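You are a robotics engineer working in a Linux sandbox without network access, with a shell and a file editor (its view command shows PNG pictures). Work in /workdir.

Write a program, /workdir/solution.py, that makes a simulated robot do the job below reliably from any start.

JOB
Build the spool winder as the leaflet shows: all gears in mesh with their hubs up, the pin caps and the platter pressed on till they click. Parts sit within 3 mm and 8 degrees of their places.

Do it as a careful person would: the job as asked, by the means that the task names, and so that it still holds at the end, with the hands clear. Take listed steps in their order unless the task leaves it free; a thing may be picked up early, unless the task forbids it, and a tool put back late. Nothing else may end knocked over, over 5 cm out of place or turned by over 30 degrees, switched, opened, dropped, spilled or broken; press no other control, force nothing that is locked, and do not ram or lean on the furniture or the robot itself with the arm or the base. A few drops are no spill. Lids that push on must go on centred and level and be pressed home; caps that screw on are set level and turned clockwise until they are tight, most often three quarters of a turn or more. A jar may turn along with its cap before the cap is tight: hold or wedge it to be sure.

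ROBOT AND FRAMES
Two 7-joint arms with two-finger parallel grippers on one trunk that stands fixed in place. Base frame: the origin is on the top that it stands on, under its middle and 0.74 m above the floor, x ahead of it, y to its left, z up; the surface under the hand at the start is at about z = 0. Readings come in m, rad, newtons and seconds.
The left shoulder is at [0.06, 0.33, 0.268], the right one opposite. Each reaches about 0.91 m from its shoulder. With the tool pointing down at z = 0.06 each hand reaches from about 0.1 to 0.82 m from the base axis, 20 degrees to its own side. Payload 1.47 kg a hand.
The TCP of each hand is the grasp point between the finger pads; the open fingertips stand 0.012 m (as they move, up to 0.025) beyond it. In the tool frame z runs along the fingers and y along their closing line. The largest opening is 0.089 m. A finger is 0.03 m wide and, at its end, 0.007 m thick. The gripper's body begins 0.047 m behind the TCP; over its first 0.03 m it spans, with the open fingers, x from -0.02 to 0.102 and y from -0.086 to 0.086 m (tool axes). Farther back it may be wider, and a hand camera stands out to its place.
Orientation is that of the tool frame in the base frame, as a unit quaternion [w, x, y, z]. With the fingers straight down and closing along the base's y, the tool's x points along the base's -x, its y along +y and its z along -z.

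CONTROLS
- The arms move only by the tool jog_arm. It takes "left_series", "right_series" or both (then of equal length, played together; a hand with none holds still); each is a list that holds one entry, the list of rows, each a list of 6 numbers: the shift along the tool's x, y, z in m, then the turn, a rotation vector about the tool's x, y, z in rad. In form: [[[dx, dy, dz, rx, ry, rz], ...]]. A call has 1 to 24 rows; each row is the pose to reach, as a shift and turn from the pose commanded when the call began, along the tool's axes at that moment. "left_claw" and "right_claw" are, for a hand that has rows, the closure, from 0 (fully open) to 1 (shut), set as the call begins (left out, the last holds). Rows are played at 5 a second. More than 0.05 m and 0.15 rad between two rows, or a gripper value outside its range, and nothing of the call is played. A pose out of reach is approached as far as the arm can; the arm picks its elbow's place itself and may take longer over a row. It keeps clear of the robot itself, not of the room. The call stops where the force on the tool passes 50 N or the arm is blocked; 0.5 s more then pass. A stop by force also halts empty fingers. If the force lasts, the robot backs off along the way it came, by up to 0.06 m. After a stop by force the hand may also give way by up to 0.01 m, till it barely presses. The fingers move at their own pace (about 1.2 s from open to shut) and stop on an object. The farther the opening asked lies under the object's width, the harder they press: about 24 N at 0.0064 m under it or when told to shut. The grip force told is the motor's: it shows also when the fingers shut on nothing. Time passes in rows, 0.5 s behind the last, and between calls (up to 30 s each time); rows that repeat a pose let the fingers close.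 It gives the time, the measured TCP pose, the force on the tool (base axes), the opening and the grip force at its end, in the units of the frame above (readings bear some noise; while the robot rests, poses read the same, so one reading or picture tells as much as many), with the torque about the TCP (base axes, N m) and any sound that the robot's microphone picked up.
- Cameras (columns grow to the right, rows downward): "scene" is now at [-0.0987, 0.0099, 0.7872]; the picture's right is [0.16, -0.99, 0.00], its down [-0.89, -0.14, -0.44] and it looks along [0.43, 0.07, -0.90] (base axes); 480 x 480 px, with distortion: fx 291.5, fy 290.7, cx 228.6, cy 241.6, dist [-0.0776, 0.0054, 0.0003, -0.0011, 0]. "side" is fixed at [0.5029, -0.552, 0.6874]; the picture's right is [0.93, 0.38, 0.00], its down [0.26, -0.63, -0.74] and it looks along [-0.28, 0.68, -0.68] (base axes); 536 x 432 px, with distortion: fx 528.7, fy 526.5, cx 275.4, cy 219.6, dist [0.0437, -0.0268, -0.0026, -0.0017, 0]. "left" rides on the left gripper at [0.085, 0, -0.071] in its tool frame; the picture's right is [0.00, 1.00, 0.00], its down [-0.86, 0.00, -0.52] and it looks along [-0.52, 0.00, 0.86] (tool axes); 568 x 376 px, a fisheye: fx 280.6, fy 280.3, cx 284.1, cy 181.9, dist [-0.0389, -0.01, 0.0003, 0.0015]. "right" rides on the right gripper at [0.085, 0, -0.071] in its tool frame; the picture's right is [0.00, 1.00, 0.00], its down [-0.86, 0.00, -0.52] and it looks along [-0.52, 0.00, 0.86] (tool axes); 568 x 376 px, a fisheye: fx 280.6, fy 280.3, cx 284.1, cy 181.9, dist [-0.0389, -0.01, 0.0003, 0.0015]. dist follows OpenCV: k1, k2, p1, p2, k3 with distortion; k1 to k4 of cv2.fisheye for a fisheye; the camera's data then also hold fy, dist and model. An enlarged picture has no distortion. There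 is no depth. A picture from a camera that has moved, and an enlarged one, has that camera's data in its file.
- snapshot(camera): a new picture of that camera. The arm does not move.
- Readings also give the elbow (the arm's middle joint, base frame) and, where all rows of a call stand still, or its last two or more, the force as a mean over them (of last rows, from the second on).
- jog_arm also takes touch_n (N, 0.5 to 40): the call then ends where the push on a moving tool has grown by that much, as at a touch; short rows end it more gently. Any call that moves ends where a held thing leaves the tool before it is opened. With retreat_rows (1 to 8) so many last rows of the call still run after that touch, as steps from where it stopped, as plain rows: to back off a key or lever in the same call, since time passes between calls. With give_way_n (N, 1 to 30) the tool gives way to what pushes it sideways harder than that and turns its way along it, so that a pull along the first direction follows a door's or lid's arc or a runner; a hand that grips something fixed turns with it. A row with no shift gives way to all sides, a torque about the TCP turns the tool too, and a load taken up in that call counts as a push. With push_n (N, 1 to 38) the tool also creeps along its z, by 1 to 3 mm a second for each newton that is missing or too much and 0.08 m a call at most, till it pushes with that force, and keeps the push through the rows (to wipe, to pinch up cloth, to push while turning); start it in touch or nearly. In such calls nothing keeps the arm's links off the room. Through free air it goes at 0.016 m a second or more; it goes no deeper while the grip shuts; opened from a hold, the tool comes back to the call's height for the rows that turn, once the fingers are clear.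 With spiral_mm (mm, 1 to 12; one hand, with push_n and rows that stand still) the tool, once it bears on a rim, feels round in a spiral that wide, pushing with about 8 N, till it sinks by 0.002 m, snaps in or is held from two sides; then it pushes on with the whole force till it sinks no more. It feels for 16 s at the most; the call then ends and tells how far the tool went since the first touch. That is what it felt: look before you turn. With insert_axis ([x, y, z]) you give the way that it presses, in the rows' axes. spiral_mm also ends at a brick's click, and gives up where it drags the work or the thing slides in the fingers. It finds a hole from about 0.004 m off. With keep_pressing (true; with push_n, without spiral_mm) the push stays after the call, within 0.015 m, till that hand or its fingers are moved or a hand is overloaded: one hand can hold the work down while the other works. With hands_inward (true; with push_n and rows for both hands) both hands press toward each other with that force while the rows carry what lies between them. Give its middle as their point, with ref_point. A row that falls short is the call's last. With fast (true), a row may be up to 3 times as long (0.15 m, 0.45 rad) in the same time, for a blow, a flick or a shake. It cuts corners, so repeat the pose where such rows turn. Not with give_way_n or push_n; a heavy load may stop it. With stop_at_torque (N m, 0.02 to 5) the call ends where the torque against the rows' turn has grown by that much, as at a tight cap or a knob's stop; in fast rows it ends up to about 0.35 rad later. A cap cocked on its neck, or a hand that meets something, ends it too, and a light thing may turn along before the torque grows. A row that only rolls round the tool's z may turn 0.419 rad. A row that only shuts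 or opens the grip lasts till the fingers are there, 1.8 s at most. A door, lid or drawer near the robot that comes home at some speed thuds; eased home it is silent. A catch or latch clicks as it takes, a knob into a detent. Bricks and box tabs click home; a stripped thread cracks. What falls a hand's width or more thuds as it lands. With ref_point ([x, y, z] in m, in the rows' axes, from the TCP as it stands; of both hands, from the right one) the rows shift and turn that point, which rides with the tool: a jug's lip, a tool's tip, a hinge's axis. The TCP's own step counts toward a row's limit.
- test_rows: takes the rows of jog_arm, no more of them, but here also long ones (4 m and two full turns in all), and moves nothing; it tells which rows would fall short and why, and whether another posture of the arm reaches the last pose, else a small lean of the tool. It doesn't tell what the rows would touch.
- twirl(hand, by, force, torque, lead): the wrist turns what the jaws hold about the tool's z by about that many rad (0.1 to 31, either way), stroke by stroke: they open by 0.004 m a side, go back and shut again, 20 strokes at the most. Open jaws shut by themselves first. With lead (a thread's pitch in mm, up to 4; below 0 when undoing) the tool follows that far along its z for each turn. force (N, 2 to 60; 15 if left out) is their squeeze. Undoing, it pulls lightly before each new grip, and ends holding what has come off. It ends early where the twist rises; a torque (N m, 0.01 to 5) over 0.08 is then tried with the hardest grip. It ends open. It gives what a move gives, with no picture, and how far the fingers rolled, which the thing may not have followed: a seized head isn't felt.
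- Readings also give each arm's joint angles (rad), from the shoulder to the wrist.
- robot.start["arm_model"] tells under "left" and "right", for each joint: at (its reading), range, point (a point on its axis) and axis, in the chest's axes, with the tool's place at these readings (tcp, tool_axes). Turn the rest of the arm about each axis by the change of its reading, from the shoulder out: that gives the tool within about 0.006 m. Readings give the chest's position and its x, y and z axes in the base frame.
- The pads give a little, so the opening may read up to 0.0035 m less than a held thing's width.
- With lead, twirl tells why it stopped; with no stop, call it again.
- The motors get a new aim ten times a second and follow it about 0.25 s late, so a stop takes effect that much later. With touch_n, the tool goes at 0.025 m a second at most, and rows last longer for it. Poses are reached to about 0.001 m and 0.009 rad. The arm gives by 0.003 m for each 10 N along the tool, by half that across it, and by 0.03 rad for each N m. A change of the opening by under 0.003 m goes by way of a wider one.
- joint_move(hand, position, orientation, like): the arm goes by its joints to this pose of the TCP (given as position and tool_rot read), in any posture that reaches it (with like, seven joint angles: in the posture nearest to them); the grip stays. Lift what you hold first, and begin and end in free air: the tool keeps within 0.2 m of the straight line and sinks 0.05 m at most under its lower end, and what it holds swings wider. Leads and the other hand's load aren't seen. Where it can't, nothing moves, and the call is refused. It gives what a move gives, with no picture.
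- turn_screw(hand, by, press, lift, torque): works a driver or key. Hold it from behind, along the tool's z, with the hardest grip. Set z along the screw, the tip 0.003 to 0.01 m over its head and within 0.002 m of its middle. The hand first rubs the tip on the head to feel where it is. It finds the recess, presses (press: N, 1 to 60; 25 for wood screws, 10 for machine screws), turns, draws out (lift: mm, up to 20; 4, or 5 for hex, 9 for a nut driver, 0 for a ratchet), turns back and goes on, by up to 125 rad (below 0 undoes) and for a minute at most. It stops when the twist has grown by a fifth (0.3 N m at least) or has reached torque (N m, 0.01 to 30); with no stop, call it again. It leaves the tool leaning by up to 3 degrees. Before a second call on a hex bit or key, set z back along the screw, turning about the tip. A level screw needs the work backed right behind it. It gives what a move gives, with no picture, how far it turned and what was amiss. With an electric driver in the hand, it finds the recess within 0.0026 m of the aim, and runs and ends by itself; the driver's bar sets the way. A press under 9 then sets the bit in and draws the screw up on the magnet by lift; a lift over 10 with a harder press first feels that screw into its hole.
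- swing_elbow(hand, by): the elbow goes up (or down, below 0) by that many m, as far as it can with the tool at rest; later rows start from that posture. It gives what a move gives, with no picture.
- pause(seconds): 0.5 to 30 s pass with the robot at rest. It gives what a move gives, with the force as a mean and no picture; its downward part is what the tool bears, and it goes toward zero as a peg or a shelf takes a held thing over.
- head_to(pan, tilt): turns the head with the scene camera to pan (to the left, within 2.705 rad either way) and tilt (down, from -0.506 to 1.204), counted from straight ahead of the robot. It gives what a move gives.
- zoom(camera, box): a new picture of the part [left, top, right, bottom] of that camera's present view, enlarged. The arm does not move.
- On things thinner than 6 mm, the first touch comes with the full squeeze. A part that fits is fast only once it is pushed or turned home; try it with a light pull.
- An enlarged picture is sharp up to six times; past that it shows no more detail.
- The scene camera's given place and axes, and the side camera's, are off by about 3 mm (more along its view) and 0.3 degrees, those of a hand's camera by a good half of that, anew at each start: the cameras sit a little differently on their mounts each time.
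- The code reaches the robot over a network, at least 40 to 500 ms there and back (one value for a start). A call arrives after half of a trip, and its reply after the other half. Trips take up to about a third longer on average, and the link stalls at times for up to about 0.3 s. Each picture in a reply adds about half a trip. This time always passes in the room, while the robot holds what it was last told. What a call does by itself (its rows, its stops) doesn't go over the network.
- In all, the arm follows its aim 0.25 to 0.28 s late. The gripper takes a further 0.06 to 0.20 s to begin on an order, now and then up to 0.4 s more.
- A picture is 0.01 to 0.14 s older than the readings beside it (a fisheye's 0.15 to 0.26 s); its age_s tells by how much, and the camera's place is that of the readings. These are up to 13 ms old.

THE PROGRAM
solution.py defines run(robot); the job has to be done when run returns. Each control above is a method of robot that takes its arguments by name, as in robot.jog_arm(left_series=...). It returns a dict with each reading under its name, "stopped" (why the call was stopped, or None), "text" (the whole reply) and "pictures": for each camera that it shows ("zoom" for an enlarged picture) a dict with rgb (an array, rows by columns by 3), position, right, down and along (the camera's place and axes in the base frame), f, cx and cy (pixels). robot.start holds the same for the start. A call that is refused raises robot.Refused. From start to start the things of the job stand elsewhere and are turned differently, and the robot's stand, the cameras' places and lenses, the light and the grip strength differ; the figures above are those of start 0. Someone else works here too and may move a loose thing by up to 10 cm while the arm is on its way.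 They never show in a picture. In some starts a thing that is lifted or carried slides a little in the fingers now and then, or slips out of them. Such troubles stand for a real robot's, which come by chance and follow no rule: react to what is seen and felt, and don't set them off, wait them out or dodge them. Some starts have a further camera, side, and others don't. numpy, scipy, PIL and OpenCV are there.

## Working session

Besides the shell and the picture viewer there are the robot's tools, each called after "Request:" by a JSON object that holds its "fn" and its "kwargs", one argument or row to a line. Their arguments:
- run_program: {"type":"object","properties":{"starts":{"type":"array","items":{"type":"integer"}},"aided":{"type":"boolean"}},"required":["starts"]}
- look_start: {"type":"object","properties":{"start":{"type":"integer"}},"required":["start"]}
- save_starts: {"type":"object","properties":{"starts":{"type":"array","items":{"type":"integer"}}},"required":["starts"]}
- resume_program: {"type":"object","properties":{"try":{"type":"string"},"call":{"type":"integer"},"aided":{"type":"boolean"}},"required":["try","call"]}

Start 0 reads:
time_s: 0.0
left_position: [0.3673, 0.2816, 0.3338]
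left_tool_rot: [0.0, 0.0, 1.0, 0.0]
left_contact_force: [0.3, 1.2, 0.2]
left_ft_torque: [-0.01, 0.01, 0.02]
left_gripper_width: 0.0888
left_finger_force: 0.1
left_joint angles: [-0.927, -0.846, 0.688, 2.222, 0.497, 1.628, 2.745]
left_elbow: [-0.0317, 0.1559, 0.4939]
right_position: [0.5072, -0.0206, 0.3035]
right_tool_rot: [0.001, 0.001, 1.0, -0.001]
right_contact_force: [0.1, -0.4, -0.5]
right_ft_torque: [0.02, 0.02, -0.03]
right_gripper_width: 0.089
right_finger_force: 0.0
right_joint angles: [0.291, 0.237, 0.367, 1.545, -0.089, 1.374, -2.475]
right_elbow: [0.1641, -0.275, 0.541]
chest position: [0.0, -0.0, 0.2681]
chest axes: [[1.0, 0.0, 0.0], [0.0, 1.0, 0.0], [0.0, 0.0, 1.0]]
head pan, tilt: [0.161, 1.115]
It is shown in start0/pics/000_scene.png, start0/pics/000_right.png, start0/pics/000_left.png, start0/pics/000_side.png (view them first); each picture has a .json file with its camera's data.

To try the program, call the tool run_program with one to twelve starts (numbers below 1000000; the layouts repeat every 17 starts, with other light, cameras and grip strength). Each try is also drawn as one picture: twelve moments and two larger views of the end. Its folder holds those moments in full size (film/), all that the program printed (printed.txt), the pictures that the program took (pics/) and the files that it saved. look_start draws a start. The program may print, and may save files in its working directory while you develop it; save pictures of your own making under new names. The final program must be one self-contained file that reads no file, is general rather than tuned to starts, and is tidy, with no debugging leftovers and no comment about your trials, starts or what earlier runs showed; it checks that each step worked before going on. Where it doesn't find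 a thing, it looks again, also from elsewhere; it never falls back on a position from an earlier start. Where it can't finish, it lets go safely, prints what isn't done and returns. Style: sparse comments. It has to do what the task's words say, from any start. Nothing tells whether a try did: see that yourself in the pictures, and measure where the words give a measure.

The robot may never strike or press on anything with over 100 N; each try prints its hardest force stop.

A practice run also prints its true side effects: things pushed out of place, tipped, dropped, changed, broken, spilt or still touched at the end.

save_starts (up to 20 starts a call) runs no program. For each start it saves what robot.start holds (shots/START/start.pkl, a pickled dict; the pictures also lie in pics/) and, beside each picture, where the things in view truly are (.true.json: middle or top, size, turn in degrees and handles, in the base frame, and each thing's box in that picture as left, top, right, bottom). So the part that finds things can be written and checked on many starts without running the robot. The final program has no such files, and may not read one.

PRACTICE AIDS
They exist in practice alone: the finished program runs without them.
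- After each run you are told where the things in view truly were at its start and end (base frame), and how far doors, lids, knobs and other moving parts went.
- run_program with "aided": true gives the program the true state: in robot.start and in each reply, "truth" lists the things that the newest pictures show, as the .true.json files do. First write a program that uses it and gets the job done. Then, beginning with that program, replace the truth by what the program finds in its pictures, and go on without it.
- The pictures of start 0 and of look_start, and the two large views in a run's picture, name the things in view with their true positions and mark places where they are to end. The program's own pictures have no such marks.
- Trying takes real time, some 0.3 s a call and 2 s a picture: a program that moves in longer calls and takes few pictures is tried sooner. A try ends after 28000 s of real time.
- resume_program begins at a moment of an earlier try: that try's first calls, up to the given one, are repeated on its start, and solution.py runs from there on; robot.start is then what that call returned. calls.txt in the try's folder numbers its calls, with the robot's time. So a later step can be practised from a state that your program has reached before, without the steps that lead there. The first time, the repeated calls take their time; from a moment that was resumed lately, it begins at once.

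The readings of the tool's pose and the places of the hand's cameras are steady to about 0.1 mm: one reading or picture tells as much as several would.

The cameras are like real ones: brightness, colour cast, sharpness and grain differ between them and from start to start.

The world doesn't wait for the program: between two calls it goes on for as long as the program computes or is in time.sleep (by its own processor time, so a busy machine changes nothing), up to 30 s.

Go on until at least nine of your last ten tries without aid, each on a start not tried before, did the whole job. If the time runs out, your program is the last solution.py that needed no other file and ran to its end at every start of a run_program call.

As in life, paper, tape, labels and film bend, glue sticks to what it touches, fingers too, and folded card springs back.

```bash
cd /workdir; ls -laR . | head -50; cat start0/pics/*.json; nproc; free -g; python3 -c "import cv2, numpy, scipy; print(cv2.__version__, numpy.__version__, scipy.__version__)"
```

```text
.:
total 16
drwxr-xr-x  4 agent agent 4096 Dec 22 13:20 .
drwxr-xr-x 22 root  root  4096 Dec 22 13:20 ..
drwxr-xr-x  2 agent agent 4096 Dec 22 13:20 pics
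drwxr-xr-x  3 agent agent 4096 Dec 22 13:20 start0

./pics:
total 8
drwxr-xr-x 2 agent agent 4096 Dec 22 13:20 .
drwxr-xr-x 4 agent agent 4096 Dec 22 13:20 ..

./start0:
total 12
drwxr-xr-x 3 agent agent 4096 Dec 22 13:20 .
drwxr-xr-x 4 agent agent 4096 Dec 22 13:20 ..
drwxr-xr-x 2 agent agent 4096 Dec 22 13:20 pics

./start0/pics:
total 1144
drwxr-xr-x 2 agent agent   4096 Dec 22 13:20 .
drwxr-xr-x 3 agent agent   4096 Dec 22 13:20 ..
-rw-r--r-- 1 agent agent    272 Jan  1  1970 000_left.json
-rw-r--r-- 1 agent agent 272337 Jan  1  1970 000_left.png
-rw-r--r-- 1 agent agent    273 Jan  1  1970 000_right.json
-rw-r--r-- 1 agent agent 265360 Jan  1  1970 000_right.png
-rw-r--r-- 1 agent agent    277 Jan  1  1970 000_scene.json
-rw-r--r-- 1 agent agent 298138 Jan  1  1970 000_scene.png
-rw-r--r-- 1 agent agent    277 Jan  1  1970 000_side.json
-rw-r--r-- 1 agent agent 303528 Jan  1  1970 000_side.png
{"position": [0.2821, 0.2825, 0.4045], "right": [-0.0002, 1.0, -0.0002], "down": [0.8557, 0.0002, 0.5175], "along": [0.5175, -0.0001, -0.8557], "f": 280.6, "cx": 284.1, "cy": 181.9, "fy": 280.3, "dist": [-0.0389, -0.01, 0.0003, 0.0015], "model": "fisheye", "age_s": 0.228}{"position": [0.4218, -0.0212, 0.3742], "right": [0.0012, 1.0, -0.0006], "down": [0.8547, -0.0007, 0.5192], "along": [0.5192, -0.0011, -0.8547], "f": 280.6, "cx": 284.1, "cy": 181.9, "fy": 280.3, "dist": [-0.0389, -0.01, 0.0003, 0.0015], "model": "fisheye", "age_s": 0.205}{"position": [-0.0987, 0.0099, 0.7872], "right": [0.1594, -0.9872, 0.0], "down": [-0.8863, -0.1431, -0.4404], "along": [0.4348, 0.0702, -0.8978], "f": 291.5, "cx": 228.6, "cy": 241.6, "fy": 290.7, "dist": [-0.0776, 0.0054, 0.0003, -0.0011, 0], "model": "radial", "age_s": 0.11}{"position": [0.5029, -0.552, 0.6874], "right": [0.9259, 0.3778, 0.0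], "down": [0.2556, -0.6264, -0.7364], "along": [-0.2782, 0.6819, -0.6765], "f": 528.7, "cx": 275.4, "cy": 219.6, "fy": 526.5, "dist": [0.0437, -0.0268, -0.0026, -0.0017, 0], "model": "radial", "age_s": 0.127}2
               total        used        free      shared  buff/cache   available
Mem:               3           0           3           0           0           3
Swap:              0           0           0
4.12.0 2.3.5 1.16.1
```

View /workdir/start0/pics/000_scene.png

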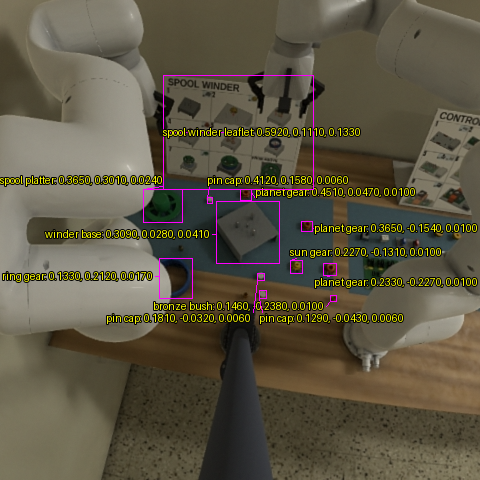

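View /workdir/start0/pics/000_right.png

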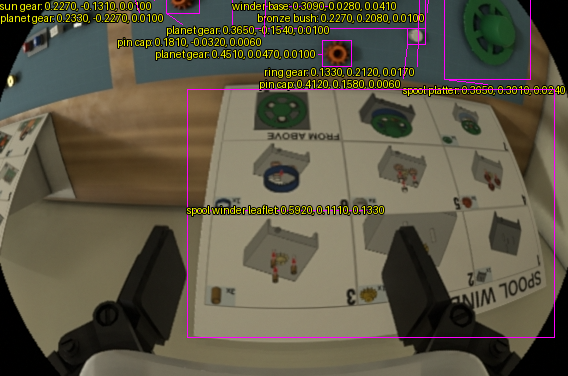

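View /workdir/start0/pics/000_left.png

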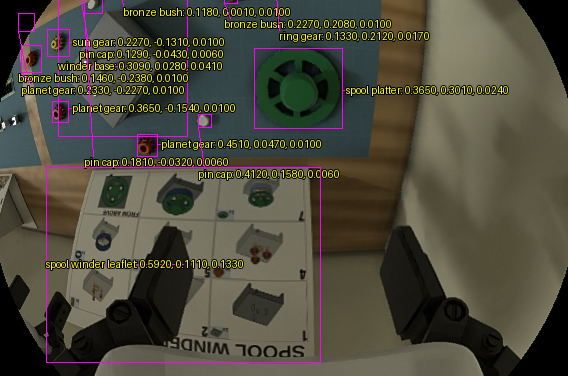

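View /workdir/start0/pics/000_side.png

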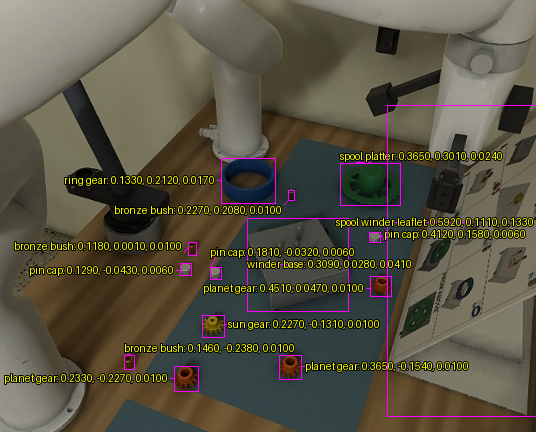

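Request:
{"fn": "save_starts", "kwargs": {
  "starts": [0,1,2,3,4,5,6,7,8,9,10,11,12,13,14,15,16]
}}

```text
shots/0: start.pkl, pics/000_scene.true.json, pics/000_right.true.json, pics/000_left.true.json, pics/000_side.true.json
shots/1: start.pkl, pics/000_scene.true.json, pics/000_right.true.json, pics/000_left.true.json, pics/000_side.true.json
shots/2: start.pkl, pics/000_scene.true.json, pics/000_right.true.json, pics/000_left.true.json, pics/000_side.true.json
shots/3: start.pkl, pics/000_scene.true.json, pics/000_right.true.json, pics/000_left.true.json, pics/000_side.true.json
shots/4: start.pkl, pics/000_scene.true.json, pics/000_right.true.json, pics/000_left.true.json, pics/000_side.true.json
shots/5: start.pkl, pics/000_scene.true.json, pics/000_right.true.json, pics/000_left.true.json, pics/000_side.true.json
shots/6: start.pkl, pics/000_scene.true.json, pics/000_right.true.json, pics/000_left.true.json, pics/000_side.true.json
shots/7: start.pkl, pics/000_scene.true.json, pics/000_right.true.json, pics/000_left.true.json, pics/000_side.true.json
shots/8: start.pkl, pics/000_scene.true.json, pics/000_right.true.json, pics/000_left.true.json, pics/000_side.true.json
shots/9: start.pkl, pics/000_scene.true.json, pics/000_right.true.json, pics/000_left.true.json, pics/000_side.true.json
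shots/10: start.pkl, pics/000_scene.true.json, pics/000_right.true.json, pics/000_left.true.json, pics/000_side.true.json
shots/11: start.pkl, pics/000_scene.true.json, pics/000_right.true.json, pics/000_left.true.json, pics/000_side.true.json
shots/12: start.pkl, pics/000_scene.true.json, pics/000_right.true.json, pics/000_left.true.json, pics/000_side.true.json
shots/13: start.pkl, pics/000_scene.true.json, pics/000_right.true.json, pics/000_left.true.json, pics/000_side.true.json
shots/14: start.pkl, pics/000_scene.true.json, pics/000_right.true.json, pics/000_left.true.json, pics/000_side.true.json
shots/15: start.pkl, pics/000_scene.true.json, pics/000_right.true.json, pics/000_left.true.json, pics/000_side.true.json
shots/16: start.pkl, pics/000_scene.true.json, pics/000_right.true.json, pics/000_left.true.json, pics/000_side.true.json
```

```bash
cd /workdir; cat > solution.py <<'EOF'
def run(robot):
    print(robot.start.keys())
    print(robot.start.get("text"))
    print(robot.start.get("truth"))
    print([a for a in dir(robot) if not a.startswith('_')])
    for box in ([160,70,320,190],[160,70,240,150],[235,70,315,150],[160,115,240,195],[235,115,315,195]):
        r = robot.zoom(camera="scene", box=box)
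    for box in ([190,80,560,340],[215,85,335,165],[335,85,455,165],[420,85,540,165],[205,135,345,215],[335,135,455,215],[430,135,550,215],[195,200,365,320],[350,200,480,320],[450,200,560,320]):
        r = robot.zoom(camera="right", box=box)
    print(r["text"])
EOF
```

```text
(no output)
```

Request:
{"fn": "run_program", "kwargs": {
  "starts": [0],
  "aided": true
}}

```text
start 0: the program ran to its end; ended at 10 s after 15 calls; force stops 0; side effects: none; picture: runs/002_start0/film.png
truly, at the start (base frame, m): winder base middle [0.309, 0.028, 0.041], turned 131.0 degrees; sun gear middle [0.227, -0.131, 0.01], turned 107.0 degrees; bronze bush middle [0.146, -0.238, 0.01], turned -35.0 degrees; planet gear middle [0.451, 0.047, 0.01], turned -19.0 degrees; bronze bush middle [0.118, 0.001, 0.01], turned -107.0 degrees; planet gear middle [0.233, -0.227, 0.01], turned 93.0 degrees; bronze bush middle [0.227, 0.208, 0.01], turned 23.0 degrees; planet gear middle [0.365, -0.154, 0.01], turned -165.0 degrees; ring gear middle [0.133, 0.212, 0.017], turned 8.0 degrees; pin cap middle [0.129, -0.043, 0.006], turned -74.0 degrees; pin cap middle [0.181, -0.032, 0.006], turned 52.0 degrees; pin cap middle [0.412, 0.158, 0.006], turned 168.0 degrees; spool platter middle [0.365, 0.301, 0.024], turned -1.0 degrees; spool winder leaflet middle [0.592, 0.111, 0.133], turned -90.0 degrees
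truly, at the end (base frame, m): winder base middle [0.309, 0.028, 0.041], turned 131.0 degrees; sun gear middle [0.227, -0.131, 0.01], turned 107.0 degrees; bronze bush middle [0.146, -0.238, 0.01], turned -35.0 degrees; planet gear middle [0.451, 0.047, 0.01], turned -19.0 degrees; bronze bush middle [0.118, 0.001, 0.01], turned -107.0 degrees; planet gear middle [0.233, -0.227, 0.01], turned 93.0 degrees; bronze bush middle [0.227, 0.208, 0.01], turned 23.0 degrees; planet gear middle [0.365, -0.154, 0.01], turned -165.0 degrees; ring gear middle [0.133, 0.212, 0.017], turned 8.0 degrees; pin cap middle [0.129, -0.043, 0.006], turned -74.0 degrees; pin cap middle [0.181, -0.032, 0.006], turned 52.0 degrees; pin cap middle [0.412, 0.158, 0.006], turned 168.0 degrees; spool platter middle [0.365, 0.301, 0.024], turned -1.0 degrees; spool winder leaflet middle [0.592, 0.111, 0.133], turned -90.0 degrees
 0.4939]
right_position: [0.5072, -0.0206, 0.3035]
right_tool_rot: [0.001, 0.001, 1.0, -0.001]
right_contact_force: [0.1, -0.4, -0.5]
right_ft_torque: [0.02, 0.02, -0.03]
right_gripper_width: 0.089
right_finger_force: 0.0
right_joint angles: [0.291, 0.237, 0.367, 1.545, -0.089, 1.374, -2.475]
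right_elbow: [0.1641, -0.275, 0.541]
chest position: [0.0, -0.0, 0.2681]
chest axes: [[1.0, 0.0, 0.0], [0.0, 1.0, 0.0], [0.0, 0.0, 1.0]]
head pan, tilt: [0.161, 1.115]
[{'name': 'winder base', 'centre': [0.309, 0.028, 0.041], 'size': [0.132, 0.142, 0.081], 'yaw': 131.0, 'tilt': 0, 'foot_top_z': [0.0, 0.081]}, {'name': 'sun gear', 'centre': [0.227, -0.131, 0.01], 'size': [0.034, 0.034, 0.019], 'yaw': 107.0, 'tilt': 0, 'foot_top_z': [0.0, 0.019]}, {'name': 'bronze bush', 'centre': [0.146, -0.238, 0.01], 'size': [0.012, 0.011, 0.02], 'yaw': -35.0, 'tilt': 0, 'foot_top_z': [0.0, 0.02]}, {'name': 'planet gear', 'centre': [0.451, 0.047, 0.01], 'size': [0.034, 0.034, 0.019], 'yaw': -19.0, 'tilt': 0, 'foot_top_z': [0.0, 0.019]}, {'name': 'bronze bush', 'centre': [0.118, 0.001, 0.01], 'size': [0.012, 0.011, 0.02], 'yaw': -107.0, 'tilt': 0, 'foot_top_z': [0.0, 0.02]}, {'name': 'planet gear', 'centre': [0.233, -0.227, 0.01], 'size': [0.034, 0.034, 0.019], 'yaw': 93.0, 'tilt': 0, 'foot_top_z': [0.0, 0.019]}, {'name': 'bronze bush', 'centre': [0.227, 0.208, 0.01], 'size': [0.012, 0.011, 0.02], 'yaw': 23.0, 'tilt': 0, 'foot_top_z': [0.0, 0.02]}, {'name': 'planet gear', 'centre': [0.365, -0.154, 0.01], 'size': [0.034, 0.034, 0.019], 'yaw': -165.0, 'tilt': 0, 'foot_top_z': [0.0, 0.019]}, {'name': 'ring gear', 'centre': [0.133, 0.212, 0.017], 'size': [0.108, 0.106, 0.034], 'yaw': 8.0, 'tilt': 0, 'foot_top_z': [0.0, 0.034]}, {'name': 'pin cap', 'centre': [0.129, -0.043, 0.006], 'size': [0.018, 0.018, 0.012], 'yaw': -74.0, 'tilt': 0, 'foot_top_z': [0.0, 0.012]}, {'name': 'pin cap', 'centre': [0.181, -0.032, 0.006], 'size': [0.018, 0.018, 0.012], 'yaw': 52.0, 'tilt': 0, 'foot_top_z': [0.0, 0.012]}, {'name': 'pin cap', 'centre': [0.412, 0.158, 0.006], 'size': [0.018, 0.018, 0.012], 'yaw': 168.0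, 'tilt': 0, 'foot_top_z': [0.0, 0.012]}, {'name': 'spool platter', 'centre': [0.365, 0.301, 0.024], 'size': [0.122, 0.122, 0.048], 'yaw': -1.0, 'tilt': 0, 'foot_top_z': [0.0, 0.048]}, {'name': 'spool winder leaflet', 'centre': [0.592, 0.111, 0.133], 'size': [0.42, 0.193, 0.265], 'yaw': -90.0, 'tilt': 0, 'foot_top_z': [0.0, 0.265]}]
['Refused', 'start']
0.98 times; it has an f, cx and cy of its own
```

```bash
cd /workdir; ls -R runs/002_start0 | head -80; head -c 3000 runs/002_start0/printed.txt; tail -c 600 runs/002_start0/printed.txt; cat runs/002_start0/calls.txt; cat shots/0/pics/000_scene.true.json | head -c 1500
```

```text
runs/002_start0:
calls.txt
film
film.png
pics
printed.txt
solution.py

runs/002_start0/film:
00_0s.png
01_0s.png
02_0s.png
03_5s.png
04_5s.png
05_5s.png
06_5s.png
07_5s.png
08_5s.png
09_10s.png
10_10s.png
11_10s.png

runs/002_start0/pics:
000_left.json
000_left.png
000_right.json
000_right.png
000_scene.json
000_scene.png
000_side.json
000_side.png
001_zoom.json
001_zoom.png
002_zoom.json
002_zoom.png
003_zoom.json
003_zoom.png
004_zoom.json
004_zoom.png
005_zoom.json
005_zoom.png
006_zoom.json
006_zoom.png
007_zoom.json
007_zoom.png
008_zoom.json
008_zoom.png
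009_zoom.json
009_zoom.png
011_zoom.json
011_zoom.png
012_zoom.json
012_zoom.png
013_zoom.json
013_zoom.png
014_zoom.json
014_zoom.png
015_zoom.json
015_zoom.png
016_zoom.json
016_zoom.png
dict_keys(['stopped', 'text', 'time_s', 'left_position', 'left_tool_rot', 'left_contact_force', 'left_ft_torque', 'left_gripper_width', 'left_finger_force', 'left_joint angles', 'left_elbow', 'right_position', 'right_tool_rot', 'right_contact_force', 'right_ft_torque', 'right_gripper_width', 'right_finger_force', 'right_joint angles', 'right_elbow', 'chest position', 'chest axes', 'head pan, tilt', 'truth', 'pictures', 'arm_model'])
time_s: 0.0
left_position: [0.3673, 0.2816, 0.3338]
left_tool_rot: [0.0, 0.0, 1.0, 0.0]
left_contact_force: [0.3, 1.2, 0.2]
left_ft_torque: [-0.01, 0.01, 0.02]
left_gripper_width: 0.0888
left_finger_force: 0.1
left_joint angles: [-0.927, -0.846, 0.688, 2.222, 0.497, 1.628, 2.745]
left_elbow: [-0.0317, 0.1559, 0.4939]
right_position: [0.5072, -0.0206, 0.3035]
right_tool_rot: [0.001, 0.001, 1.0, -0.001]
right_contact_force: [0.1, -0.4, -0.5]
right_ft_torque: [0.02, 0.02, -0.03]
right_gripper_width: 0.089
right_finger_force: 0.0
right_joint angles: [0.291, 0.237, 0.367, 1.545, -0.089, 1.374, -2.475]
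right_elbow: [0.1641, -0.275, 0.541]
chest position: [0.0, -0.0, 0.2681]
chest axes: [[1.0, 0.0, 0.0], [0.0, 1.0, 0.0], [0.0, 0.0, 1.0]]
head pan, tilt: [0.161, 1.115]
[{'name': 'winder base', 'centre': [0.309, 0.028, 0.041], 'size': [0.132, 0.142, 0.081], 'yaw': 131.0, 'tilt': 0, 'foot_top_z': [0.0, 0.081]}, {'name': 'sun gear', 'centre': [0.227, -0.131, 0.01], 'size': [0.034, 0.034, 0.019], 'yaw': 107.0, 'tilt': 0, 'foot_top_z': [0.0, 0.019]}, {'name': 'bronze bush', 'centre': [0.146, -0.238, 0.01], 'size': [0.012, 0.011, 0.02], 'yaw': -35.0, 'tilt': 0, 'foot_top_z': [0.0, 0.02]}, {'name': 'planet gear', 'centre': [0.451, 0.047, 0.01], 'size': [0.034, 0.034, 0.019], 'yaw': -19.0, 'tilt': 0, 'foot_top_z': [0.0, 0.019]}, {'name': 'bronze bush', 'centre': [0.118, 0.001, 0.01], 'size': [0.012, 0.011, 0.02], 'yaw': -107.0, 'tilt': 0, 'foot_top_z': [0.0, 0.02]}, {'name': 'planet gear', 'centre': [0.233, -0.227, 0.01], 'size': [0.034, 0.034, 0.019], 'yaw': 93.0, 'tilt': 0, 'foot_top_z': [0.0, 0.019]}, {'name': 'bronze bush', 'centre': [0.227, 0.208, 0.01], 'size': [0.012, 0.011, 0.02], 'yaw': 23.0, 'tilt': 0, 'foot_top_z': [0.0, 0.02]}, {'name': 'planet gear', 'centre': [0.365, -0.154, 0.01], 'size': [0.034, 0.034, 0.019], 'yaw': -165.0, 'tilt': 0, 'foot_top_z': [0.0, 0.019]}, {'name': 'ring gear', 'centre': [0.133, 0.212, 0.017], 'size': [0.108, 0.106, 0.034], 'yaw': 8.0, 'tilt': 0, 'foot_top_z': [0.0, 0.034]}, {'name': 'pin cap', 'centre': [0.129, -0.043, 0.006], 'size': [0.018, 0.018, 0.012], 'yaw': -74.0, 'tilt': 0, 'foot_top_z': [0.0, 0.012]}, {'name': 'pin cap', 'centre': [0.181, -0.032, 0.006], 'size': [0.018, 0.018, 0.012], 'yaw': 52.0, 'tilt': 0, 'foot_top_z': [0.0, 0.012]}, {'name': 'pin cap', 'centre': [0.412, 0.158, 0.006], 'size': [0.018, 0.018, 0.012], 'yaw': 168.0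, 'tilt': 0, 'foot_top_z': [0.0, 0.012]}, {'name': 'spool platter', 'centre': [0.365, 0.301, 0.024], 'size': [0.122, 0.122, 0.048], 'yaw': -1.0, 'tilt': 0,, -0.032, 0.006], 'size': [0.018, 0.018, 0.012], 'yaw': 52.0, 'tilt': 0, 'foot_top_z': [0.0, 0.012]}, {'name': 'pin cap', 'centre': [0.412, 0.158, 0.006], 'size': [0.018, 0.018, 0.012], 'yaw': 168.0, 'tilt': 0, 'foot_top_z': [0.0, 0.012]}, {'name': 'spool platter', 'centre': [0.365, 0.301, 0.024], 'size': [0.122, 0.122, 0.048], 'yaw': -1.0, 'tilt': 0, 'foot_top_z': [0.0, 0.048]}, {'name': 'spool winder leaflet', 'centre': [0.592, 0.111, 0.133], 'size': [0.42, 0.193, 0.265], 'yaw': -90.0, 'tilt': 0, 'foot_top_z': [0.0, 0.265]}]
['Refused', 'start']
0.98 times; it has an f, cx and cy of its own
1 0.2 s zoom
2 0.9 s zoom
3 1.5 s zoom
4 2.1 s zoom
5 2.8 s zoom
6 3.4 s zoom
7 4.0 s zoom
8 4.7 s zoom
9 5.3 s zoom
10 6.0 s zoom
11 6.6 s zoom
12 7.3 s zoom
13 7.9 s zoom
14 8.6 s zoom
15 9.2 s zoom
{"time_s": 0.0, "things": [{"name": "winder base", "centre": [0.309, 0.028, 0.041], "size": [0.132, 0.142, 0.081], "yaw": 131.0, "tilt": 0, "foot_top_z": [0.0, 0.081], "box": [216, 201, 279, 263]}, {"name": "sun gear", "centre": [0.227, -0.131, 0.01], "size": [0.034, 0.034, 0.019], "yaw": 107.0, "tilt": 0, "foot_top_z": [0.0, 0.019], "box": [290, 260, 302, 273]}, {"name": "bronze bush", "centre": [0.146, -0.238, 0.01], "size": [0.012, 0.011, 0.02], "yaw": -35.0, "tilt": 0, "foot_top_z": [0.0, 0.02], "box": [330, 295, 336, 301]}, {"name": "planet gear", "centre": [0.451, 0.047, 0.01], "size": [0.034, 0.034, 0.019], "yaw": -19.0, "tilt": 0, "foot_top_z": [0.0, 0.019], "box": [240, 189, 251, 200]}, {"name": "bronze bush", "centre": [0.118, 0.001, 0.01], "size": [0.012, 0.011, 0.02], "yaw": -107.0, "tilt": 0, "foot_top_z": [0.0, 0.02]},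 {"name": "planet gear", "centre": [0.233, -0.227, 0.01], "size": [0.034, 0.034, 0.019], "yaw": 93.0, "tilt": 0, "foot_top_z": [0.0, 0.019], "box": [323, 263, 336, 275]}, {"name": "bronze bush", "centre": [0.227, 0.208, 0.01], "size": [0.012, 0.011, 0.02], "yaw": 23.0, "tilt": 0, "foot_top_z": [0.0, 0.02]}, {"name": "planet gear", "centre": [0.365, -0.154, 0.01], "size": [0.034, 0.034, 0.019], "yaw": -165.0, "tilt": 0, "foot_top_z": [0.0, 0.019], "box": [301, 221, 312, 231]}, {"name": "ring gear", "centre": [0.133, 0.212, 0.017], "size": [0.108, 0.106, 0.034], "yaw": 8.0, "tilt": 0, "foot_top_z": [0.0, 0.034], "box": [159, 258, 192, 298]}, {"name":
```

View /workdir/runs/002_start0/pics/001_zoom.png

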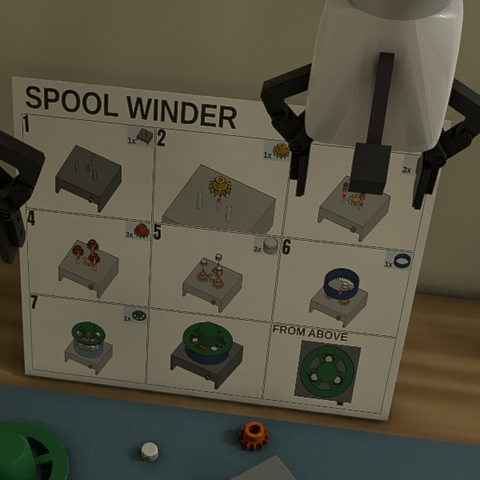

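View /workdir/runs/002_start0/pics/006_zoom.png

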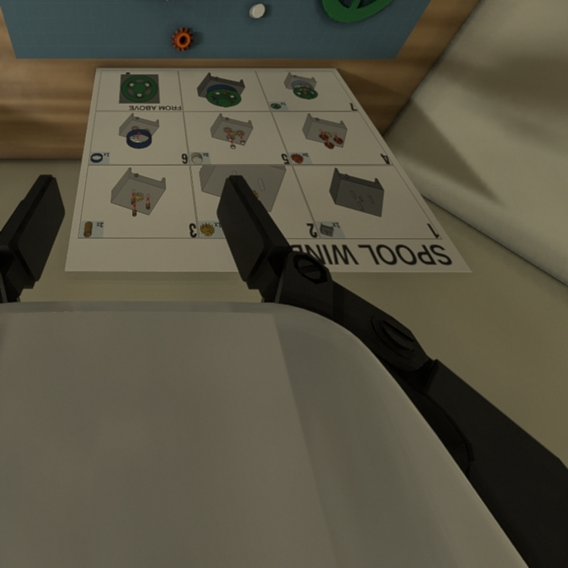

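```bash
cd /workdir/runs/002_start0/pics; for f in 001 002 006 007 016; do cat ${f}_zoom.json; echo; python3 -c "import cv2;print(cv2.imread('${f}_zoom.png').shape)"; done
```

```text
{"position": [-0.0987, 0.0099, 0.7872], "right": [0.1594, -0.9872, 0.0], "down": [-0.8863, -0.1431, -0.4404], "along": [0.4348, 0.0702, -0.8978], "f": 843.4, "cx": 204.7, "cy": 573.7, "age_s": 0.107}
(480, 480, 3)
{"position": [-0.0987, 0.0099, 0.7872], "right": [0.1594, -0.9872, 0.0], "down": [-0.8863, -0.1431, -0.4404], "along": [0.4348, 0.0702, -0.8978], "f": 1641.4, "cx": 405.9, "cy": 1001.2, "age_s": 0.137}
(480, 480, 3)
{"position": [0.4218, -0.0212, 0.3742], "right": [0.0012, 1.0, -0.0006], "down": [0.8547, -0.0007, 0.5193], "along": [0.5193, -0.0011, -0.8547], "f": 199.2, "cx": 140.7, "cy": 140.7, "age_s": 0.197}
(568, 568, 3)
{"position": [0.4218, -0.0212, 0.3742], "right": [0.0012, 1.0, -0.0006], "down": [0.8547, -0.0007, 0.5192], "along": [0.5192, -0.0011, -0.8547], "f": 1243.1, "cx": 328.8, "cy": 552.3, "age_s": 0.194}
(568, 568, 3)
{"position": [0.4218, -0.0212, 0.3742], "right": [0.0012, 1.0, -0.0006], "down": [0.8547, -0.0007, 0.5192], "along": [0.5192, -0.0011, -0.8547], "f": 274.4, "cx": -20.7, "cy": -20.7, "age_s": 0.176}
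(568, 568, 3)
```

```bash
cd /workdir; mkdir -p tools v; cat > tools/mont.py <<'EOF'
import sys, cv2, numpy as np
def mont(files, out, cols=3, size=None, rot=False, gain=1.0, label=True):
    ims=[]
    for f in files:
        im=cv2.imread(f) if isinstance(f,str) else f
        if rot: im=im[::-1,::-1].copy()
        if size: im=cv2.resize(im,(size,int(size*im.shape[0]/im.shape[1])),interpolation=cv2.INTER_AREA if size<im.shape[1] else cv2.INTER_CUBIC)
        im=np.clip(im.astype(float)*gain,0,255).astype(np.uint8)
        if label and isinstance(f,str): cv2.putText(im,f[-28:],(3,12),0,0.4,(0,255,255),1)
        ims.append(im)
    h=max(i.shape[0] for i in ims); w=max(i.shape[1] for i in ims)
    rows=(len(ims)+cols-1)//cols
    M=np.zeros((rows*h,cols*w,3),np.uint8)
    for k,i in enumerate(ims):
        M[k//cols*h:k//cols*h+i.shape[0],k%cols*w:k%cols*w+i.shape[1]]=i
    cv2.imwrite(out,M)
if __name__=="__main__":
    import argparse
    p=argparse.ArgumentParser(); p.add_argument('files',nargs='+'); p.add_argument('-o',default='/workdir/v/m.png'); p.add_argument('-c',type=int,default=3); p.add_argument('-s',type=int); p.add_argument('-r',action='store_true'); p.add_argument('-g',type=float,default=1.0)
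    a=p.parse_args(); mont(a.files,a.o,a.c,a.s,a.r,a.g)
EOF
P=runs/002_start0/pics
python3 tools/mont.py $P/002_zoom.png $P/003_zoom.png $P/004_zoom.png $P/005_zoom.png -c 2 -g 1.6 -s 640 -o v/a.png
python3 tools/mont.py $P/007_zoom.png $P/008_zoom.png $P/009_zoom.png $P/011_zoom.png $P/012_zoom.png  $P/014_zoom.png -c 3 -g 1.6 -r -o v/b.png
```

```text
(no output)
```

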